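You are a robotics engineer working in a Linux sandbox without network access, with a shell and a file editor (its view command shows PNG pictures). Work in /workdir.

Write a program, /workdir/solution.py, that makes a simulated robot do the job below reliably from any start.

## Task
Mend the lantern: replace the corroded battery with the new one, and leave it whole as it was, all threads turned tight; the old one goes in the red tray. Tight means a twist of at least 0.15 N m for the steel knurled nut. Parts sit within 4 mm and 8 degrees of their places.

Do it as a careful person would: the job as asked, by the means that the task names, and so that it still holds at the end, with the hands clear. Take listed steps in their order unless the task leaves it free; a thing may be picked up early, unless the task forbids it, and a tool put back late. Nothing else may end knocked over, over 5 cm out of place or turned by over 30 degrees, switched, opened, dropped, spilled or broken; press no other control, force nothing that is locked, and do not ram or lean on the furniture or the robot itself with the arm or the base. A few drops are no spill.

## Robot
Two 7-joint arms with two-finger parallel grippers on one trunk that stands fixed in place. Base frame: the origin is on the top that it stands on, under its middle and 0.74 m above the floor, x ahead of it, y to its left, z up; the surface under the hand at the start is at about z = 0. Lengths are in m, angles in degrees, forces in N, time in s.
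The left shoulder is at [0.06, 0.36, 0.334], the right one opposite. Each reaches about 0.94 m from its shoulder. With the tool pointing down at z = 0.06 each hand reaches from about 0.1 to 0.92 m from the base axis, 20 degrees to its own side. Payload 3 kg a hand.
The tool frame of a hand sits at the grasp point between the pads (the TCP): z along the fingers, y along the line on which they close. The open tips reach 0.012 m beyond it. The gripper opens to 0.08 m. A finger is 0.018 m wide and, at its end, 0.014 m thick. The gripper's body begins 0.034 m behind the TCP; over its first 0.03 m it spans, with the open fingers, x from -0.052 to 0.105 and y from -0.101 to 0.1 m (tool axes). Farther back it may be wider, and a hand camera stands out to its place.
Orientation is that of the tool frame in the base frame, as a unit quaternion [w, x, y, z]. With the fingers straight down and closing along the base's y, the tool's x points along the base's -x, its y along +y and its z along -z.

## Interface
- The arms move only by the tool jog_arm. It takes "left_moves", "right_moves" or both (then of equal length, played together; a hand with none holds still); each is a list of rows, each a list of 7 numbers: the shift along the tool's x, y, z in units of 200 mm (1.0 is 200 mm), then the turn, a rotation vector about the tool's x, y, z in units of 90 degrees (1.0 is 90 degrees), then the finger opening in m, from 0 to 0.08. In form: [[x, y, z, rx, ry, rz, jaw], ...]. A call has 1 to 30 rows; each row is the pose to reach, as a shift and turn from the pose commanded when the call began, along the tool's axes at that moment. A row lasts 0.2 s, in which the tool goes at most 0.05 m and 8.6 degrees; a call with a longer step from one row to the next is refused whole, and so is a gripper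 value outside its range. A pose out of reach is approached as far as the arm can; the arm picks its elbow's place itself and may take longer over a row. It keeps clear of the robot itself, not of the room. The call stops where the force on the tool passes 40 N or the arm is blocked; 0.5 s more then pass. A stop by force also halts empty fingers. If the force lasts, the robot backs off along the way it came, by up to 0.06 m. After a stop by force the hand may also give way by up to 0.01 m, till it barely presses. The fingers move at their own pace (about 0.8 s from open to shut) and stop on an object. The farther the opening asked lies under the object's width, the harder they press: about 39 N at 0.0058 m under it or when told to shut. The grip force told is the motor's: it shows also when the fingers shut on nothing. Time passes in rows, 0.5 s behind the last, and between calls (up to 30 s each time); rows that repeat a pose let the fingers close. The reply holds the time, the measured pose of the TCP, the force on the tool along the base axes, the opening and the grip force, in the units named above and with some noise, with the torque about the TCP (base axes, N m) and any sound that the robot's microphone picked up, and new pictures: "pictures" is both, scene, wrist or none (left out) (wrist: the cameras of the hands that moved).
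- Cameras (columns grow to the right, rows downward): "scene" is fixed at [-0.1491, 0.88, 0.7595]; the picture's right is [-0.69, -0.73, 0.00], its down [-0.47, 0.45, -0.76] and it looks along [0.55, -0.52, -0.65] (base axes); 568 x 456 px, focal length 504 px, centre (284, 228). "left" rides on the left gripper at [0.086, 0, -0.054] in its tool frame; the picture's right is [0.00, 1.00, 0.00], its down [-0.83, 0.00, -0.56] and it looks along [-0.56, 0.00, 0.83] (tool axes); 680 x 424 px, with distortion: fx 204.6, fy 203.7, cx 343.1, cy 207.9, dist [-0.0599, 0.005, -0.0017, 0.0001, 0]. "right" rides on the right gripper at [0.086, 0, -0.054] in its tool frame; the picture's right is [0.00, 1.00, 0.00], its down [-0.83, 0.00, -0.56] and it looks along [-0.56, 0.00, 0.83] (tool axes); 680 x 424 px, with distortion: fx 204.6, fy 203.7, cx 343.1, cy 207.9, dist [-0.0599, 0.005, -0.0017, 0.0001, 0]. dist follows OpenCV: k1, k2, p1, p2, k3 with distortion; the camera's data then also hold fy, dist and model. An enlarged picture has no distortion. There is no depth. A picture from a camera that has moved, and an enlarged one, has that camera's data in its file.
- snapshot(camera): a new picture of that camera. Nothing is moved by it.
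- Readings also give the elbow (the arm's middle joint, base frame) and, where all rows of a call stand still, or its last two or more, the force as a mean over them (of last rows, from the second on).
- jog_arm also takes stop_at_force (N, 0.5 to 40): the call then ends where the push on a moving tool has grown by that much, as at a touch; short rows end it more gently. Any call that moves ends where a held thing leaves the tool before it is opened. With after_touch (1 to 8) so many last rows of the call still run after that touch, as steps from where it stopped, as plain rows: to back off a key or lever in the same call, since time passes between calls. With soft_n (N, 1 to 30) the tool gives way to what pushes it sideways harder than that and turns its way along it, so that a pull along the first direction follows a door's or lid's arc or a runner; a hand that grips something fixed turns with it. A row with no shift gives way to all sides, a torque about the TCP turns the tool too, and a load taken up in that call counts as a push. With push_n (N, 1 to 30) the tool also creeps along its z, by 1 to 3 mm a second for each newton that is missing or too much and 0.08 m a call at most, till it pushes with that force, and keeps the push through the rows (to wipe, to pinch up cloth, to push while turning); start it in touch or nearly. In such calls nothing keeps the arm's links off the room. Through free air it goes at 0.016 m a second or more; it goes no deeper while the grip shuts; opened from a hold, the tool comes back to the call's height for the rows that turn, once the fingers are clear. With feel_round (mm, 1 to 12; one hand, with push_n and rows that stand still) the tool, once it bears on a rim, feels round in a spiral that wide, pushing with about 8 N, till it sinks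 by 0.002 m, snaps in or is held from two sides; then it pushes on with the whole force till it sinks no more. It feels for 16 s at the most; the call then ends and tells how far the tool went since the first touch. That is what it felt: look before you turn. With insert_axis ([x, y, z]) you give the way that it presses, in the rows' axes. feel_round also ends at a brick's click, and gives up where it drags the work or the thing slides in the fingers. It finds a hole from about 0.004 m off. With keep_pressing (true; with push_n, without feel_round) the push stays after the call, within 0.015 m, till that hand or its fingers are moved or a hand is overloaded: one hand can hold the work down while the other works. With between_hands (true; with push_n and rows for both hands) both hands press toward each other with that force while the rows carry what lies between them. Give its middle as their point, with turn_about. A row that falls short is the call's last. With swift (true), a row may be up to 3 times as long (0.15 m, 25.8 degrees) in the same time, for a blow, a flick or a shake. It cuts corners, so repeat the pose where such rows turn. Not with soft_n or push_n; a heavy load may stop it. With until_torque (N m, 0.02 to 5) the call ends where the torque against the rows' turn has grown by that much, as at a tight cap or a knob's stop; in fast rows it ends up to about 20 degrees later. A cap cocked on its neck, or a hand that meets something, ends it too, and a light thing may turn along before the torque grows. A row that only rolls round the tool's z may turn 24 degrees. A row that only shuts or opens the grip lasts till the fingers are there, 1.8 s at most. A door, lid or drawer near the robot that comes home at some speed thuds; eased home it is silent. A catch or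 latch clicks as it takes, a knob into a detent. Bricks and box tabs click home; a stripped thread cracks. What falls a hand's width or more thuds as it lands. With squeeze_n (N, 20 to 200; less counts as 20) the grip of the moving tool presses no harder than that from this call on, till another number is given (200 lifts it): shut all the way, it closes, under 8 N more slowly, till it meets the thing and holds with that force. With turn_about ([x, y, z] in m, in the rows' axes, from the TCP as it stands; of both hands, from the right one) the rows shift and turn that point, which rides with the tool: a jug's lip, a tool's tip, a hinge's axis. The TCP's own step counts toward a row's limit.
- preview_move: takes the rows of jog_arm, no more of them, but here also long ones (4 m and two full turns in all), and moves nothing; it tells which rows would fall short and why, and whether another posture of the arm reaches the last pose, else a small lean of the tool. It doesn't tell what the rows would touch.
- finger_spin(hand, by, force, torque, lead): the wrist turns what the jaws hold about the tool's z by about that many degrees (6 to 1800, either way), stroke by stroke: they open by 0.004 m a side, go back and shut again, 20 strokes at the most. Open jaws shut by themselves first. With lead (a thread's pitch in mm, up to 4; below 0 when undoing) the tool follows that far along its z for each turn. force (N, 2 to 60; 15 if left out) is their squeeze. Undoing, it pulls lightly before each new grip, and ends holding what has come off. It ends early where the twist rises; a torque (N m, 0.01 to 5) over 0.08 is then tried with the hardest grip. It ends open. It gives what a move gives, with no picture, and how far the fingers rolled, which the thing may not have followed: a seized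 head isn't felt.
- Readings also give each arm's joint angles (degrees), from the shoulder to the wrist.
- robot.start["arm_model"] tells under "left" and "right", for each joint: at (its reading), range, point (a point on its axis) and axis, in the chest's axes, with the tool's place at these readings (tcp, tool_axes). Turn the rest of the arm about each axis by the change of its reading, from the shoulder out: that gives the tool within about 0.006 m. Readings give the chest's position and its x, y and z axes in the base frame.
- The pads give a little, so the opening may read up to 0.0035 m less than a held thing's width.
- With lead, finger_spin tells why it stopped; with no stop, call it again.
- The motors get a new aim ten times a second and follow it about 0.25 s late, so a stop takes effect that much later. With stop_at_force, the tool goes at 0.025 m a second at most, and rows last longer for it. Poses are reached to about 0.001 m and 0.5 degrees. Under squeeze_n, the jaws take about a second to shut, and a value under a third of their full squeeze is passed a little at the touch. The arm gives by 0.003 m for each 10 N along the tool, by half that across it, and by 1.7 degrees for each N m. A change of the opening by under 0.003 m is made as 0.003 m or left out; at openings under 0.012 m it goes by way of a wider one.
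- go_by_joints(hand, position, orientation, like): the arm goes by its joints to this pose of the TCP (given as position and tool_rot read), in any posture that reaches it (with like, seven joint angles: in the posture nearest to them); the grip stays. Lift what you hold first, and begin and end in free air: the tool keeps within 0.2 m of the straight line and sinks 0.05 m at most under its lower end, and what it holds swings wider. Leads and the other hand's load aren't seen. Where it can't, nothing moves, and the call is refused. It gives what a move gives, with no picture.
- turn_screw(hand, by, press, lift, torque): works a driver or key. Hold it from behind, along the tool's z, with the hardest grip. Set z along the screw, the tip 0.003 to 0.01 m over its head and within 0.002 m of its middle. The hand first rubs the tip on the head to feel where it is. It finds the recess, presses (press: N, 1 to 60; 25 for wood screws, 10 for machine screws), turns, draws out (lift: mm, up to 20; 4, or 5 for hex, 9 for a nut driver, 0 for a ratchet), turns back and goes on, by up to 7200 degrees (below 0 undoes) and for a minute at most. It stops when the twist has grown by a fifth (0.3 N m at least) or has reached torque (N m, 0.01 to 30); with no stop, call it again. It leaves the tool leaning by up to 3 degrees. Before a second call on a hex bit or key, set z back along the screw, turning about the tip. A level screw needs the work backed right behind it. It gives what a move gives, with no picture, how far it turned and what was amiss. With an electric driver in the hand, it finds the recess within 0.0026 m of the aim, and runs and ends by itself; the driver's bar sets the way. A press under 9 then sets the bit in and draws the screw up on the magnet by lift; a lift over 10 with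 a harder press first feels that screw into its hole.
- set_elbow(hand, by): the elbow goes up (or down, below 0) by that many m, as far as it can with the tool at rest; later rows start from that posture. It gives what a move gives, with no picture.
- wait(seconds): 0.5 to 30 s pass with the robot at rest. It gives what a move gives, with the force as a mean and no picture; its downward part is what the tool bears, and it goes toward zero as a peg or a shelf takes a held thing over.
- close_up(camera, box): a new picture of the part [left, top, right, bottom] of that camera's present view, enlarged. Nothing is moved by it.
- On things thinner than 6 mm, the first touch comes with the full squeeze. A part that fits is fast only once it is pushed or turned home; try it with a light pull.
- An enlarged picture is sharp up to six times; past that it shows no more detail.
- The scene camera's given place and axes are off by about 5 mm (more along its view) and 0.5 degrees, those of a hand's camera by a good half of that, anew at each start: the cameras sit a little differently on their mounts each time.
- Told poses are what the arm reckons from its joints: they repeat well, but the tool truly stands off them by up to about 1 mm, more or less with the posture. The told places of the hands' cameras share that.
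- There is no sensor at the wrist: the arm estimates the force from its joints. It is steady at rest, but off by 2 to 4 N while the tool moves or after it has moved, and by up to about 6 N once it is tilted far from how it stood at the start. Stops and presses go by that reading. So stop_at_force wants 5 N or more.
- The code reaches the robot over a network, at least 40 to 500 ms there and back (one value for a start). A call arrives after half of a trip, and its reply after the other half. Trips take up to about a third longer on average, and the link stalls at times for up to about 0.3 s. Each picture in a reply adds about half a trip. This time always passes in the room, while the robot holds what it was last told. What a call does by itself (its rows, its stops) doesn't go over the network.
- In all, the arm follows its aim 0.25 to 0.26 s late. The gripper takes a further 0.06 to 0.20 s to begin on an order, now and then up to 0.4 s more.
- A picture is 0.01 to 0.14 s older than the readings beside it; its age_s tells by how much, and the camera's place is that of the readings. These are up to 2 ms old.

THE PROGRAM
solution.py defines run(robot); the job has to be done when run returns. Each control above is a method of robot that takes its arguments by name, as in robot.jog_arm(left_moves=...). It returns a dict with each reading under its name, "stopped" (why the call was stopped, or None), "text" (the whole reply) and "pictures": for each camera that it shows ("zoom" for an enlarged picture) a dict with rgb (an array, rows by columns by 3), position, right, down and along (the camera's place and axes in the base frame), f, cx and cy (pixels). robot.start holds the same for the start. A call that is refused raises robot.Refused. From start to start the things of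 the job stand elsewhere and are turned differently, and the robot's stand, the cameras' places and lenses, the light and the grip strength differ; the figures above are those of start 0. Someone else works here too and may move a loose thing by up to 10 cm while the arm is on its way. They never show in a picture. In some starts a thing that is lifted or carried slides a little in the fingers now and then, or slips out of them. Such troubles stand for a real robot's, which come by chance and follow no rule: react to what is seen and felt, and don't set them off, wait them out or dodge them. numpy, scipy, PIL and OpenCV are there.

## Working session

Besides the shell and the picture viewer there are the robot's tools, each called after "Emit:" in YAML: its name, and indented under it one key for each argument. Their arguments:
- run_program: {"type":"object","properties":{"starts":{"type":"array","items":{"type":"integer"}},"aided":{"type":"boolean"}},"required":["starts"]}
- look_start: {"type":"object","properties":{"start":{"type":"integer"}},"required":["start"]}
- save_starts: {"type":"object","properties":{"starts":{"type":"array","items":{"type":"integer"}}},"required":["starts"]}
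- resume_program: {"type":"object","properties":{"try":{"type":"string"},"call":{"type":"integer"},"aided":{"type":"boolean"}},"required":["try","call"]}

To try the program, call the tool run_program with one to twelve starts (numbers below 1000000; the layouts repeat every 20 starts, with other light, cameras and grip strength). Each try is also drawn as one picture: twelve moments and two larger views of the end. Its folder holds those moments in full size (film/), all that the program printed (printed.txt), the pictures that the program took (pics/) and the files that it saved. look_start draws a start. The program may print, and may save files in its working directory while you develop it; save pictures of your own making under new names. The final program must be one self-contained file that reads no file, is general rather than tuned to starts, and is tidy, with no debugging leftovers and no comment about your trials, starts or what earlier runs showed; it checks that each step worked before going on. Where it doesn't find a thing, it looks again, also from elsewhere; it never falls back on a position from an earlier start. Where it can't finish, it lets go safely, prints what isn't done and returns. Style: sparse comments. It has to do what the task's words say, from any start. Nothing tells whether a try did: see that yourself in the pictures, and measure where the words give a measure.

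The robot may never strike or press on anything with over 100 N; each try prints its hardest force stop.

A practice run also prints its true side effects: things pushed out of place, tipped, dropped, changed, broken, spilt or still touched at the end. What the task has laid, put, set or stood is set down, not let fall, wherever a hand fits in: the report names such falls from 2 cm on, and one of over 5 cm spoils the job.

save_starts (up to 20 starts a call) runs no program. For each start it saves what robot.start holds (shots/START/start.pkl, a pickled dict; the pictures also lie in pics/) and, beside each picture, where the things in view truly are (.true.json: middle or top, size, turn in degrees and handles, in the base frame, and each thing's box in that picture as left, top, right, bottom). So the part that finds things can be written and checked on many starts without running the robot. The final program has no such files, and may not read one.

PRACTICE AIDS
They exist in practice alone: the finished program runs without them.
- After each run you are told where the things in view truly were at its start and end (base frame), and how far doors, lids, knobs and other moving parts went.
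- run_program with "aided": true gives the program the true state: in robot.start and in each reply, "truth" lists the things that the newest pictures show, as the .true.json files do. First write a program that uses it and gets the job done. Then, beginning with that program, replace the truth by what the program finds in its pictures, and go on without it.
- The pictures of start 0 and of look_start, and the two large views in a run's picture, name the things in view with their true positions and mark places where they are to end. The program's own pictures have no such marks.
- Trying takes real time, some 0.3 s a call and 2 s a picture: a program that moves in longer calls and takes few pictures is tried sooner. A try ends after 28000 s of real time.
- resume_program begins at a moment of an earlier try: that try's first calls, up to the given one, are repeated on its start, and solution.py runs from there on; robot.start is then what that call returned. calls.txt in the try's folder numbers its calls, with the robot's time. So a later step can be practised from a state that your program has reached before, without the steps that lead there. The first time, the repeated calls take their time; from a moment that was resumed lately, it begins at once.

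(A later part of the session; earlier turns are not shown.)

View /workdir/runs/036_start195/film.png

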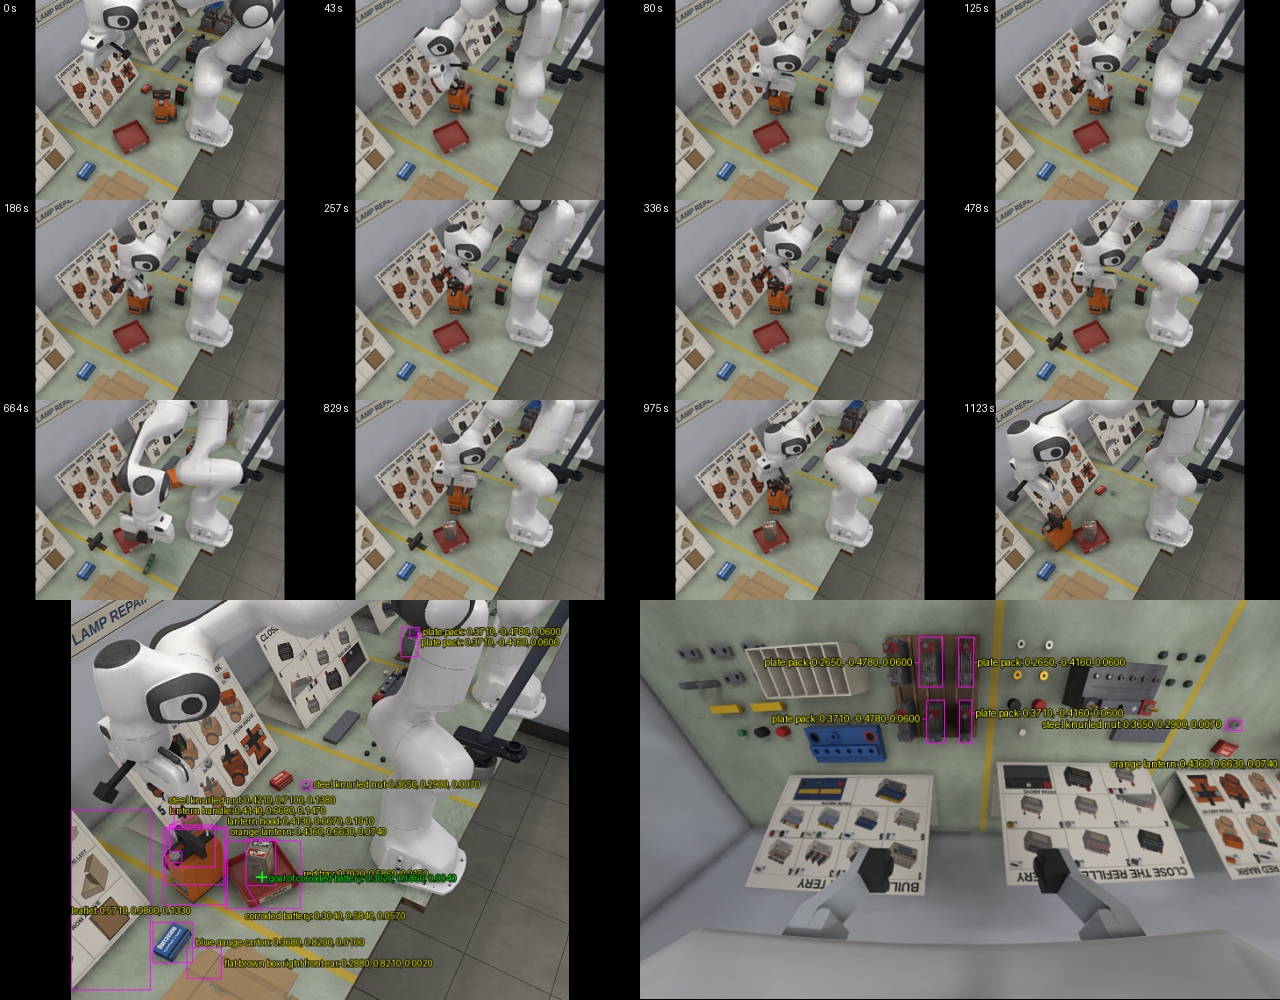

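```bash
cd /workdir && wc -l src/*.py && cat src/motion.py src/camera.py
```

```text
    72 src/base0.py
    47 src/bench.py
   101 src/camera.py
    15 src/dev.py
   425 src/job.py
   155 src/look.py
   207 src/motion.py
   184 src/parts.py
   204 src/plan.py
   283 src/shape.py
   104 src/trace.py
    41 src/x1.py
    34 src/x2.py
    28 src/x3.py
    38 src/x4.py
    20 src/x5.py
    19 src/x6.py
     5 src/x7.py
    17 src/x8.py
  1999 total
from contextlib import suppress
from functools import cached_property, lru_cache
from itertools import product
from operator import itemgetter

import cv2
import numpy as np
from scipy import ndimage
from scipy.spatial import ConvexHull
from scipy.spatial.transform import Rotation

UP = np.array([0.0, 0.0, 1.0])
DOWN = np.diag([-1.0, 1.0, -1.0])


class Trouble(Exception):
    pass


def turn(axis, degrees):
    return Rotation.from_euler(axis, degrees, degrees=True).as_matrix()


def down(yaw, pitch=0.0):
    """Fingers down, hand camera looking toward yaw; pitch leans the wrist that way too."""
    return turn('z', yaw) @ turn('y', pitch) @ DOWN


def wrap(angle, period=360.0):
    return (angle + period / 2) % period - period / 2


def heading(v):
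    return np.degrees(np.arctan2(v[..., 1], v[..., 0]))


def yaw_of(R):
    return heading(R[..., 1]) - 90


def lean_of(R):
    return np.arccos(np.clip(-R[..., 2, 2], -1, 1))


def rotvec(R):
    return Rotation.from_matrix(R).as_rotvec()


def spin(v):
    return Rotation.from_rotvec(v).as_matrix()


class Pose:
    """A pose; for weighing many at once, p and R may be stacks."""

    def __init__(self, p, R=np.eye(3)):
        self.p, self.R = np.array(p, float), R

    def __matmul__(self, other):
        return Pose(self.p + (self.R @ other.p[..., None])[..., 0], self.R @ other.R)

    def __getitem__(self, index):
        return Pose(self.p[index], self.R[index])

    @property
    def origin(self):
        return self.p if self.p.ndim == 1 else self.p[:, None]

    def place(self, points):
        return np.asarray(points, float) @ np.swapaxes(self.R, -1, -2) + self.origin

    def local(self, points):
        return (np.asarray(points, float) - self.origin) @ self.R

    def inverse(self):
        return Pose(self.local(np.zeros(3)), self.R.T)

    def nudged(self, d):
        return Pose(self.p + d[:3], spin(d[3:]) @ self.R)

    def way_to(self, other):
        return np.concatenate([other.p - self.p, rotvec(other.R @ self.R.T)])

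    def apart(self, other):
        """Distance and angle."""
        d = self.way_to(other)
        return np.array([np.linalg.norm(d[:3]), np.degrees(np.linalg.norm(d[3:]))])

    def raised(self, height):
        return Pose(self.p + UP * height, self.R)

    def at_least(self, z):
        return self.raised(max(z - self.p[2], 0))

    def backed(self, length):
        return Pose(self.p - self.R[..., 2] * length, self.R)

    def turned(self, degrees):
        return Pose(self.p, turn('z', degrees) @ self.R)

    @property
    def yaw(self):
        return heading(self.R[:, 0])


def standing(x, y, z=0.0, yaw=0.0):
    return Pose([x, y, z], turn('z', yaw))


def every(places, turns):
    return Pose(np.repeat(places, len(turns), 0), np.tile(turns, (len(places), 1, 1)))


class Arm:
    WRIST, CRANK = 0.207, 0.088
    FOREARM = np.array([(inward, right, rise) for right in np.linspace(-0.07, 0.13, 7)
                        for inward, rise in ((0.03, -0.02), (0.05, -0.05), (0.09, -0.065), (0.14, -0.045), (0.18, -0.01))])

    def __init__(self, robot, hand):
        self.robot, self.hand, self.jaw = robot, hand, 0.08
        self.shoulder = np.add(robot.start['chest position'], robot.start['arm_model'][hand]['point'][0])
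        self.mid_roll = -45 if hand == 'left' else 45
        self.read(robot.start)
        self.aim = self.tool

    def read(self, reply):
        w, x, y, z = reply[self.hand + '_tool_rot']
        self.tool = Pose(reply[self.hand + '_position'], Rotation.from_quat([x, y, z, w]).as_matrix())
        self.width, self.load = reply[self.hand + '_width'], reply[self.hand + '_ft_force'][2]
        self.joints = np.array(reply[self.hand + '_joint angles'])
        return reply['stopped']

    def reaches(self, tool, margin=0.0):
        """Whether the tool can stand so, and come there from above."""
        to_shoulder = np.array([self.shoulder - tool.backed(self.WRIST).p - UP * rise for rise in np.linspace(0, 0.16, 5)])
        along = np.sum(to_shoulder * tool.R[..., 2], -1)
        span = np.hypot(along, np.sqrt(np.sum(to_shoulder ** 2, -1) - along ** 2) - self.CRANK)
        roll = wrap(yaw_of(tool.R) - heading(tool.p - self.shoulder) - self.mid_roll)
        within = (span > 0.219 + margin) & (span < 0.67 - margin) & (along > -0.75 * span)
        return within.all(0) & (np.abs(roll) < 154 - 800 * margin)

    def underside(self, tool, opening):
        """Points under the hand, the wrist and the forearm."""
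        wrist = tool.backed(self.WRIST).p
        inward = (self.shoulder - wrist) * [1, 1, 0]
        inward /= np.linalg.norm(inward, axis=-1, keepdims=True)
        axes = np.stack(np.broadcast_arrays(inward, np.cross(UP, inward), UP), -1)
        return np.concatenate([tool.place(hand_points(opening)), Pose(wrist, axes).place(self.FOREARM)], -2)

    def polar(self, pose):
        """The wrist's bearing, distance and height from the shoulder, the tool's lean, and its roll."""
        wrist = pose.backed(self.WRIST).p - self.shoulder
        R = turn('z', -heading(wrist)) @ pose.R
        lean = np.cross(R[:, 2], UP)
        lean /= np.sinc(lean_of(R) / np.pi)
        roll = wrap(yaw_of(spin(-lean) @ R) - self.mid_roll)
        return np.array([heading(wrist), np.hypot(*wrist[:2]), wrist[2], *lean, roll])

    def from_polar(self, bearing, distance, height, *lean_and_roll):
        *lean, roll = lean_and_roll
        arm = Pose(self.shoulder, turn('z', bearing)) @ Pose([distance, 0, height], spin(lean) @ down(roll + self.mid_roll))
        return arm.backed(-self.WRIST)

    def steps(self, way, step, arc=False):
        """Poses along the way, no more than step apart; with arc, the way leads round the shoulder."""
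        poses = []
        for start, end in zip(way, way[1:]):
            def pose(t):
                if arc:
                    return self.from_polar(*(self.polar(start) * (1 - t) + self.polar(end) * t))
                return start.nudged(start.way_to(end) * t)

            pace = 100 * np.max([pose(t).apart(pose(t + 0.01)) for t in (0, 0.5, 0.99)], 0)
            n = max(1, int(np.ceil(np.max(pace / [step, min(8.0, step * 400)]))))
            poses += [pose(k / n) for k in range(1, n + 1)]
        return poses

    def row(self, pose, jaw):
        step = self.aim.inverse() @ pose
        return [*(step.p / 0.2).tolist(), *(rotvec(step.R) / (np.pi / 2)).tolist(), float(jaw)]

    def jog(self, poses_and_jaws, pressing=False, **options):
        """Returns whether a touch ended the move. Rows count from the commanded pose, which aim keeps track of."""
        rows = [self.row(*item) for item in poses_and_jaws]
        stopped = self.read(self.robot.jog_arm(**{self.hand + '_moves': rows}, **options))
        self.aim, self.jaw = poses_and_jaws[-1]
        miss = np.max(self.aim.apart(self.tool) / [0.002, 1.7]) * (not pressing)
        self.aim = self.aim.nudged(self.aim.way_to(self.tool) * (1.0 if stopped or miss > 1 else 0.0 if pressing else 0.3))
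        if stopped and 'force on the tool changed' in stopped:
            return True
        if stopped or miss > 3:
            raise Trouble(stopped or 'the arm fell short')
        return False

    def go(self, *way, jaw=None, step=0.04, arc=False, **options):
        poses = self.steps([self.aim, *way], step, arc)
        jaw = self.jaw if jaw is None else jaw
        return any(self.jog([(pose, jaw) for pose in poses[k:k + 30]], **options) for k in range(0, len(poses), 30))

    def unwind(self):
        """Back to the pose and posture of the start, for a shoulder that has wound itself up."""
        position, orientation, like = (self.robot.start[f'{self.hand}_{key}'] for key in ('position', 'tool_rot', 'joint angles'))
        self.read(self.robot.go_by_joints(hand=self.hand, position=position, orientation=orientation, like=like))
        self.aim = self.tool

    def grip(self, jaw):
        self.jog([(self.aim, jaw)] * 2)


COLOURS = ('green', 'orange', 'red', 'dark', 'steel', 'casing', 'copper', 'bench', 'yellow')
BENCH = np.array([-0.055, 0.115])


def ramp(value, zero, one):
    return np.clip((value - zero) / (one - zero), 0, 1)


def chroma(rgb):
    return -np.diff(np.log(rgb + 8), axis=-1)


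class Lens:
    """What is learnt about a camera: how it sits off its told place, and its colour cast."""

    def __init__(self):
        self.mount, self.cast = np.zeros(6), np.zeros(2)


class View:
    def __init__(self, picture, lens, hidden_by=()):
        self.rgb = np.array(picture['rgb'][..., :3], np.float32)
        self.smooth = cv2.GaussianBlur(self.rgb, (0, 0), 0.8)
        self.size = np.array(self.rgb.shape[1::-1])
        axes = np.array([picture['right'], picture['down'], picture['along']], float)
        self.told = Pose(picture['position'], Rotation.from_matrix(axes.T).as_matrix())
        self.focal = np.array([picture['f'], picture.get('fy') or picture['f']], float)
        self.centre = np.array([picture['cx'], picture['cy']], float)
        self.dist = np.array(picture.get('dist', np.zeros(5)), float)
        self.lens, self.hidden_by = lens, list(hidden_by)

    @cached_property
    def colours(self):
        """How much each pixel looks like each of COLOURS."""
        level = self.smooth.mean(2)
        rg, gb = np.moveaxis(chroma(self.smooth) - self.lens.cast, 2, 0)
        tint = np.hypot(rg, gb)
        off_bench = np.hypot((gb - rg - BENCH[1] + BENCH[0]) / 2, (rg + gb - BENCH.sum()) / 2.5)
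        bench = ramp(off_bench, 0.055, 0.025) * ramp(level, 50, 75)
        green = ramp(rg, -0.15, -0.32)
        yellow = ramp(gb - rg, 0.15, 0.25) * ramp(rg + gb, 0.1, 0.2) * ramp(rg, -0.15, -0.08) * ramp(level, 50, 75)
        return np.array([
            green,
            ramp(rg, 0.2, 0.4) * ramp(gb - 0.4 * rg, -0.03, 0.1),
            ramp(rg, 0.25, 0.5) * ramp(gb - 0.4 * rg, 0.05, -0.08),
            ramp(level, 160, 60) * ramp(tint, 0.4, 0.2) * (1 - bench),
            np.maximum(ramp(level, 70, 110) * ramp(tint, 0.25, 0.12) * ramp(gb - rg, 0.14, 0.07), ramp(level, 215, 240)),
            np.max([ramp(tint, 0.35, 0.2) * (1 - bench), green, yellow], 0),
            np.maximum(ramp(rg + gb, 0.1, 0.3), ramp(level, 215, 240)),
            bench,
            yellow], np.float32)

    @cached_property
    def bare(self):
        level = self.smooth.mean(2)
        spotless = ramp(level / (cv2.morphologyEx(level, cv2.MORPH_CLOSE, np.ones((13, 13))) + 1), 0.6, 0.8)
        return cv2.erode(cv2.medianBlur(self.colours[-2] + self.colours[-1], 5) * spotless, np.ones((3, 3)))

    def depth_of_colour(self, points):
        """The share of the points that look black or green."""
        level = self.smooth.mean(2)
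        black = ramp(level / np.average(level, weights=self.colours[-2] + 1e-6), 0.6, 0.4)
        return lookup(np.maximum(black, self.colours[0]), self.project(points)).mean()

    def camera(self, extra=0.0):
        d = self.lens.mount + extra
        return self.told @ Pose(d[:3], spin(d[3:]))

    def project(self, points, extra=0.0):
        q = self.camera(extra).local(points)
        depth = np.maximum(q[..., 2], 1e-4)
        x, y = q[..., 0] / depth, q[..., 1] / depth
        k1, k2, p1, p2, k3 = self.dist
        r = np.minimum(x * x + y * y, 9.0)
        gain = 1 + r * (k1 + r * (k2 + r * k3))
        uv = np.stack([x * gain + 2 * p1 * x * y + p2 * (r + 2 * x * x),
                       y * gain + p1 * (r + 2 * y * y) + 2 * p2 * x * y], -1)
        return np.clip(uv * self.focal + self.centre, -1e4, 1e4)

    def inside(self, uv, margin=2):
        return np.all((uv > margin) & (uv < self.size - 1 - margin), -1)

    def unhidden(self, points, things):
        eye, seen = self.camera().p, np.ones(len(points), bool)
        for shape, pose in [*things, *self.hidden_by]:
            seen &= ~shape.hides(pose.local(points), pose.local(eye))
        return seen


def lookup(image, uv, outside=0.0):
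    flat = uv.astype(np.float32).reshape(-1, uv.shape[-2], 2)
    out = cv2.remap(image, flat, None, cv2.INTER_LINEAR, borderValue=(outside,) * 4)
    return out.reshape(uv.shape[:-1] + image.shape[2:])


def grid(centre, half, cell, z):
    x = centre[0] + np.arange(-half[0], half[0] + cell / 2, cell)
    y = centre[1] + np.arange(-half[1], half[1] + cell / 2, cell)
    return np.stack(np.broadcast_arrays(x[:, None], y[None, :], z), -1)
```

```bash
cd /workdir && cat src/job.py
```

```text
class Job(Watcher):
    def __init__(self, robot):
        super().__init__(robot)
        self.held = self.grip = self.hold = self.sighted = self.goal = self.place = self.home = None
        self.tight = []

    def travel(self, goal):
        """Up, across and down to the goal, high enough to pass over everything."""
        start, cloud = self.arm.aim, hand_points(self.arm.jaw)
        if self.held:
            cloud = np.vstack([cloud, self.hold.place(self.held.shape.cloud)])
        gap = self.room(self.held)

        def room(tool, sag=0.0):
            return gap(np.vstack([self.arm.underside(tool, self.arm.jaw), tool.place(cloud)]) - UP * sag)

        wanted = np.clip(min(room(start), room(goal)), 0.012, 0.025)
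        lowest = min(start.p[2], goal.p[2])
        if np.linalg.norm((goal.p - start.p)[:2]) > 0.04:
            lowest = max(lowest, 0.115 - (cloud @ goal.R[2]).min())
        for z in np.arange(lowest, max(lowest, 0.42) + 0.001, 0.01):
            way = [start.at_least(z), goal.at_least(z)]
            if min(room(tool, 0.015) for tool in self.arm.steps(way, 0.015, arc=True)) >= wanted:
                break
        self.arm.go(*way, arc=True)
        if self.arm.go(goal, arc=True, stop_at_force=15):
            raise Trouble('the hand met something on its way')
        if self.held:
            self.held.pose = self.arm.tool @ self.hold

    def calibrate(self):
        views = []
        for yaw, z in ((-90, 0.25), (0, 0.21), (90, 0.25), (180, 0.22)):
            self.travel(self.body.pose @ Pose([0, 0, z], down(yaw)))
            views.append(self.picture((self.whole, self.body.pose)))
            if yaw == -90:
                self.fit_lantern(views[0])
        self.put_lantern(fit(self.whole, self.body.pose, views, calibrate=True)[0])

    def approach(self, part, grip):
        self.grip, self.arm.jaw, self.goal = grip, grip.opening, part.pose @ grip
        self.travel(self.goal.backed(HOVER))
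        self.see(part)
        tool = part.pose @ grip
        if tool.apart(self.goal)[1] > 20:
            raise Trouble(f'the {part.name} stands turned')
        self.arm.go(tool.backed(HOVER - 0.015))
        if self.arm.go(tool, step=0.004, stop_at_force=7):
            raise Trouble(f'the hand met something at the {part.name}')

    def close_on(self, part):
        self.arm.grip(0.0)
        if not self.holding():
            raise Trouble(f'no grip on the {part.name}')

    def holding(self):
        return self.arm.jaw == 0 and -0.005 < self.arm.width - self.grip.width < 0.003

    def take(self, part):
        self.close_on(part)
        off = (part.pose @ self.grip).local(self.arm.tool.p)
        self.held, self.hold = part, Pose(-off * [1, 0, 1]) @ self.grip.inverse()

    def sight(self, part):
        """Note how the part looks in the fingers, to tell later how far it slid."""
        view = self.picture((part.shape, part.pose))
        tool = view.told @ self.eye.inverse()
        doubt = np.kron(np.eye(2), tool.R) @ np.diag([0.003, 0.001, 0.003, 0.01, 0.02, 0.01])
        pose, share = fit(part.shape, tool @ self.hold, [view], doubt, self.things(part))
        if share < 0.55:
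            self.open()
            self.lose(part)
        self.sighted = tool.inverse() @ pose

    def see_hold(self):
        """Correct the hold for a slide, and measure the lantern in the same picture."""
        part, pose = self.held, self.arm.tool @ self.hold
        view = self.picture((part.shape, pose), (BODY, self.body.pose))
        tool = view.told @ self.eye.inverse()
        before = tool @ self.sighted
        now, share = best_fit(part.shape, [before.raised(-drop) for drop in (0, 0.004, 0.008, 0.012)], view, SLID,
                              self.things(part), 0.003)
        if share < 0.45:
            raise Trouble(f'the {part.name} has shifted in the fingers')
        slide = Pose((now.p - before.p) @ tool.R)
        self.hold, self.sighted = slide @ self.hold, slide @ self.sighted
        part.pose = tool @ self.hold
        self.fit_lantern(view)

    def lower(self, tool, force=6):
        """Down till the load bears; returns by how much the tool stays above its goal."""
        self.arm.go(tool.raised(-0.004), step=0.0025, stop_at_force=force)
        return self.arm.tool.p[2] - tool.p[2]

    def open(self):
        self.held = None
        self.arm.grip(self.grip.opening)

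    def let_go(self, part):
        self.open()
        self.arm.go(self.arm.aim.backed(HOVER), step=0.02)
        self.see(part)

    def carry_lantern(self, pose):
        """By its handle and just off the bench."""
        self.take(self.body)
        self.arm.go(self.arm.aim.raised(0.011), step=0.004)
        self.arm.go((pose @ self.grip).raised(0.011), step=0.012)
        self.lower(pose @ self.grip)
        self.put_lantern(pose)
        self.let_go(self.body)

    def move_lantern(self, loose, aside=False):
        self.approach(self.body, self.lantern_grip(self.body.pose))
        self.watch()
        self.home = self.home or self.body.pose
        self.carry_lantern(self.lantern_place(self.grip, loose, aside))

    def return_lantern(self, pose=None):
        pose = pose or self.home
        self.approach(self.body, self.lantern_grip(self.body.pose, pose))
        self.carry_lantern(pose)

    def at_nut(self, nut, angle=0.0):
        return (standing(*nut.pose.p[:2], self.seat(nut).p[2], self.body.pose.yaw) @ nut.grip).turned(angle)

    def wind(self, nut, degrees):
        nut.slack = min(nut.slack + degrees, THREAD)
        nut.pose = standing(*nut.pose.p[:2], self.seat(nut).p[2], self.body.pose.yaw)

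    def follow(self, nut, angles):
        """See how far the lantern has turned about the nut; the angles are guesses."""
        pivot, before = Pose(nut.pose.p), self.body.pose
        self.fit_lantern(self.picture((BODY, before), (HANDLE, self.handle.pose)),
                         *[pivot.turned(angle) @ pivot.inverse() @ before for angle in angles])
        return wrap(self.body.pose.yaw - before.yaw)

    def spin_nut(self, nut, sign, strokes):
        """Quick strokes on a nut that runs free; a sign above 0 undoes."""
        self.arm.go(self.at_nut(nut, -sign * STROKE), jaw=nut.grip.opening)
        rows, swing = [], sign * np.linspace(-STROKE, STROKE, 5)
        for _ in range(strokes):
            for angle in swing:
                rows.append((self.at_nut(nut, angle), 0.0))
                self.wind(nut, sign * GAIN / len(swing))
            rows += [(self.at_nut(nut, angle), nut.grip.opening) for angle in swing[::-1]]
        self.arm.jog(rows)
        self.follow(nut, (0, 6 * sign))

    def wrench(self, nut, sign, steps):
        """A slow stroke that presses the lantern to the bench, whose friction then sets the twist.

        Returns whether the nut took the lantern along under that push.
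        """
        self.arm.go(self.at_nut(nut, -sign * STROKE), jaw=nut.grip.opening)
        self.close_on(nut)
        height, firm = self.arm.tool.p[2], False
        ease = 0.85 if nut.slack < -240 else 1.0  # weak fingers slip on the knurl under the full push
        self.arm.go(self.arm.aim.raised(-PUSH * ease), step=0.0015, pressing=True)
        self.follow(nut, (0,))
        for _ in range(steps):
            self.arm.go(self.arm.aim.turned(sign * 10), pressing=True)
            followed = self.follow(nut, (0, 5 * sign, 10 * sign))
            self.wind(nut, sign * 10 - followed)
            sunk = height - self.arm.tool.p[2] > 0.003
            firm = sign * followed > 5 and self.arm.load > 17 * ease and not sunk
            if sunk or sign * followed > 5:
                break
        self.arm.go(self.arm.aim.raised(PUSH * ease - 0.001), step=0.004, pressing=True)
        self.open()
        return firm

    def unscrew(self, nut):
        nut.pose = Pose(nut.pose.p, self.body.pose.R)
        self.approach(nut, nut.grip)
        if nut.slack < 30 and self.wrench(nut, 1, 4) and self.wrench(nut, 1, 4):
            raise Trouble('a nut is seized')
        for _ in range(16):
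            if nut.slack >= THREAD:
                self.arm.go(self.at_nut(nut))
                self.take(nut)
                if not self.arm.go(self.arm.aim.raised(0.006), step=0.001, stop_at_force=6):
                    return
                self.open()
            self.spin_nut(nut, 1, 3)
        raise Trouble('a nut does not come off')

    def screw_on(self, nut):
        while nut.slack > GAIN:
            self.spin_nut(nut, -1, int(min(3, nut.slack // GAIN)))
        while nut.slack > -720:
            if self.wrench(nut, -1, 8):
                nut.slack = 0
                self.tight.append(nut)
                self.arm.go(self.at_nut(nut))
                return
        nut.slack = THREAD
        raise Trouble('a nut does not turn tight')

    def take_off(self, part, choose_place):
        if part in self.nuts:
            self.unscrew(part)
        else:
            self.approach(part, part.grip)
            self.take(part)
        self.watch()
        self.place = choose_place(part, self.grip)
        self.mounted.remove(part)
        self.arm.go(self.arm.aim.raised(CLEAR - (self.arm.aim @ self.hold).p[2]), step=0.006)
        self.set_down(*self.place)

    def set_down(self, release, rest):
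        part, self.goal = self.held, release @ self.hold.inverse()
        self.travel(self.goal.raised(0.04))
        if part is self.old and self.in_tray(part):
            self.see(self.tray)
        if not -0.004 < self.lower(self.goal) < 0.024:
            raise Trouble(f'the {part.name} does not reach the bench')
        part.pose = rest
        self.let_go(part)

    def park(self):
        with suppress(Trouble):
            self.place = self.free_place(self.held, self.grip)
        self.set_down(*self.place)

    def lift(self, part, grip):
        self.approach(part, grip)
        self.take(part)
        self.place = part.pose, part.pose
        if grip is part.grip:
            self.sight(part)
        self.arm.go(self.arm.aim.raised(0.02), step=0.006)

    def square_up(self, part, grip):
        self.approach(part, grip)
        self.tried.append(self.goal)
        self.arm.grip(0.0)
        self.open()
        self.arm.go(self.arm.aim.backed(HOVER), step=0.02)

    def set_right(self, part):
        """Turn the part or set it down anew, till it stands on the bench where the plain grip reaches it."""
        for _ in range(8):
            grip, place = self.next_grip(part)
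            if grip is part.grip:
                return
            if place:
                self.lift(part, grip)
                self.set_down(*place)
            else:
                self.square_up(part, grip)
            self.check(part)
        raise Trouble(f'the {part.name} does not come to stand')

    def pick_up(self, part):
        self.set_right(part)
        self.lift(part, part.grip)

    def shift(self, part):
        self.pick_up(part)
        self.park()

    def put_on(self, part):
        """Over the studs and down; where it catches on an edge, feel round for the way in."""
        def at(height, shift=np.zeros(3)):
            return self.seat(part).raised(height) @ Pose(shift) @ self.hold.inverse()

        clear = CLEAR - self.seat(part).p[2]
        self.travel(at(clear + 0.022) if part in self.nuts else at(clear) @ Pose([-0.045, 0, 0]))
        self.see_hold()
        self.arm.go(at(clear))
        left = self.lower(at(0))
        for k, shift in enumerate([np.zeros(3), *PROBES]):
            if left < 0.0025:
                break
            self.arm.go(self.arm.aim.raised(0.003))
            if k == 0:
                self.see_hold()
            self.arm.go(at(self.arm.aim.p[2] - at(0).p[2], shift))
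            left = self.lower(at(0, shift), 9)
        if abs(left) > 0.0035:
            raise Trouble(f'the {part.name} does not go home')
        part.pose = self.seat(part)
        self.mounted.append(part)

    def remove(self, part):
        if part in self.mounted:
            self.take_off(part, self.free_place)
        elif self.in_reach(part):
            self.set_right(part)
        for fallen in [nut for nut in self.nuts if nut not in self.mounted and nut.middle[2] > 0.05]:
            self.check(fallen)
            if self.in_reach(fallen):
                self.set_right(fallen)

    def discard(self, part):
        if part in self.mounted:
            self.take_off(part, self.tray_place)
        while not self.in_tray(part):
            self.pick_up(part)
            self.set_down(*self.tray_place(part, self.grip))

    def refit(self, part):
        if part in self.mounted and not self.seated(part):
            self.remove(part)
        if part not in self.mounted:
            self.pick_up(part)
            self.put_on(part)
            self.open()
        else:
            self.approach(part, part.grip)
        if part in self.nuts:
            self.screw_on(part)
        self.let_go(part)
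        if not self.seated(part):
            raise Trouble(f'the {part.name} is off its place')

    def fetch(self, nut):
        """Stand the lantern aside for as long as it takes to get a nut out from beside it."""
        self.check(nut)
        place = self.body.pose
        self.kept_free = [(self.whole, place)]
        self.persist(self.move_lantern, nut, True)
        with suppress(Trouble):
            self.persist(self.shift, nut)
        self.persist(self.return_lantern, place)

    def refit_nuts(self):
        """A nut that lies out of reach comes last: by then the other holds the handle on."""
        while loose := [nut for nut in self.nuts[::-1] if nut not in self.tight]:
            handy = [nut for nut in loose if nut in self.mounted or self.in_reach(nut)]
            if self.tight and not handy:
                self.fetch(loose[0])
            self.refit((handy or loose)[0])

    def free_hand(self):
        """Set down what the hand still holds, and leave the things."""
        part = self.held
        if part and part not in self.mounted:
            pose = self.arm.tool @ self.hold
            if part is self.body:
                self.put_lantern(standing(*pose.p[:2], 0, pose.yaw))
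            else:
                part.pose = pose
            if not self.holding():
                self.missing.append(part)
            elif part is self.body:
                self.lower(part.pose @ self.hold.inverse())
            else:
                return self.park()
        self.held = None
        self.arm.go(self.arm.tool, pressing=True)
        self.arm.grip(max(self.arm.jaw, min(self.arm.width + 0.008, 0.08)))
        with suppress(Trouble):
            self.arm.go(self.arm.aim.backed(0.04), step=0.01)

    def look_on_lantern(self, part):
        """A part may have fallen onto the studs, and may have knocked the lantern round."""
        for _ in range(2):
            self.arm.jaw, before = part.grip.opening, self.body.pose
            self.travel(self.seat(part).raised(HOVER).at_least(CLEAR - 0.05) @ part.grip)
            if self.see_on_studs(part):
                return self.mounted.append(part)
            self.examine(self.body, before)
            if np.all(before.apart(self.body.pose) < [0.002, 2]):
                return

    def recover(self):
        self.free_hand()
        while self.missing:
            part = self.missing[0]
            if part in self.mounted:
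                self.mounted.remove(part)
            if part not in (self.body, self.tray) and np.linalg.norm((part.pose.p - self.seat(part).p)[:2]) < 0.06:
                self.look_on_lantern(part)
            if part not in self.mounted:
                self.find(part)
            self.missing = [other for other in self.missing if other is not part]

    def persist(self, step, *args):
        for attempt in range(9, -1, -1):
            try:
                if attempt < 9:
                    self.recover()
                return step(*args)
            except (Trouble, self.robot.Refused) as trouble:
                self.tried += [self.goal] * bool(self.goal)
                self.goal = None
                if not attempt:
                    raise Trouble(trouble)

    def give_up(self):
        """Leave nothing in the hand: what finds no place goes down where it is."""
        with suppress(Trouble, self.robot.Refused):
            self.free_hand()
        with suppress(Trouble, self.robot.Refused):
            if self.held:
                self.lower(Pose(self.arm.aim.p * [1, 1, 0], self.arm.aim.R))
        with suppress(Trouble, self.robot.Refused):
            self.held = None
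            self.free_hand()
            self.rise()

    def steps(self):
        return [('clear the right arm away', self.clear_right_arm), ('find the things', self.survey),
                ('bring the lantern in reach', self.move_lantern, self.new), ('measure the lantern', self.calibrate),
                *[(f'take off the {part.name}', self.remove, part) for part in (*self.nuts, self.handle, self.hood, self.bridge)],
                ('put the corroded battery in the tray', self.discard, self.old),
                *[(f'fit the {part.name}', self.refit, part) for part in (self.new, self.bridge, self.hood, self.handle)],
                ('fit and tighten the nuts', self.refit_nuts), ('stand the lantern back', self.return_lantern), ('lift the hand clear', self.rise)]


def run(robot):
    job = Job(robot)
    steps = job.steps()
    try:
        while steps:
            job.persist(*steps[0][1:])
            del steps[0]
    except Trouble as trouble:
        print(f'Stopped: {trouble}. Not done:', '; '.join(step[0] for step in steps))
        job.give_up()
```

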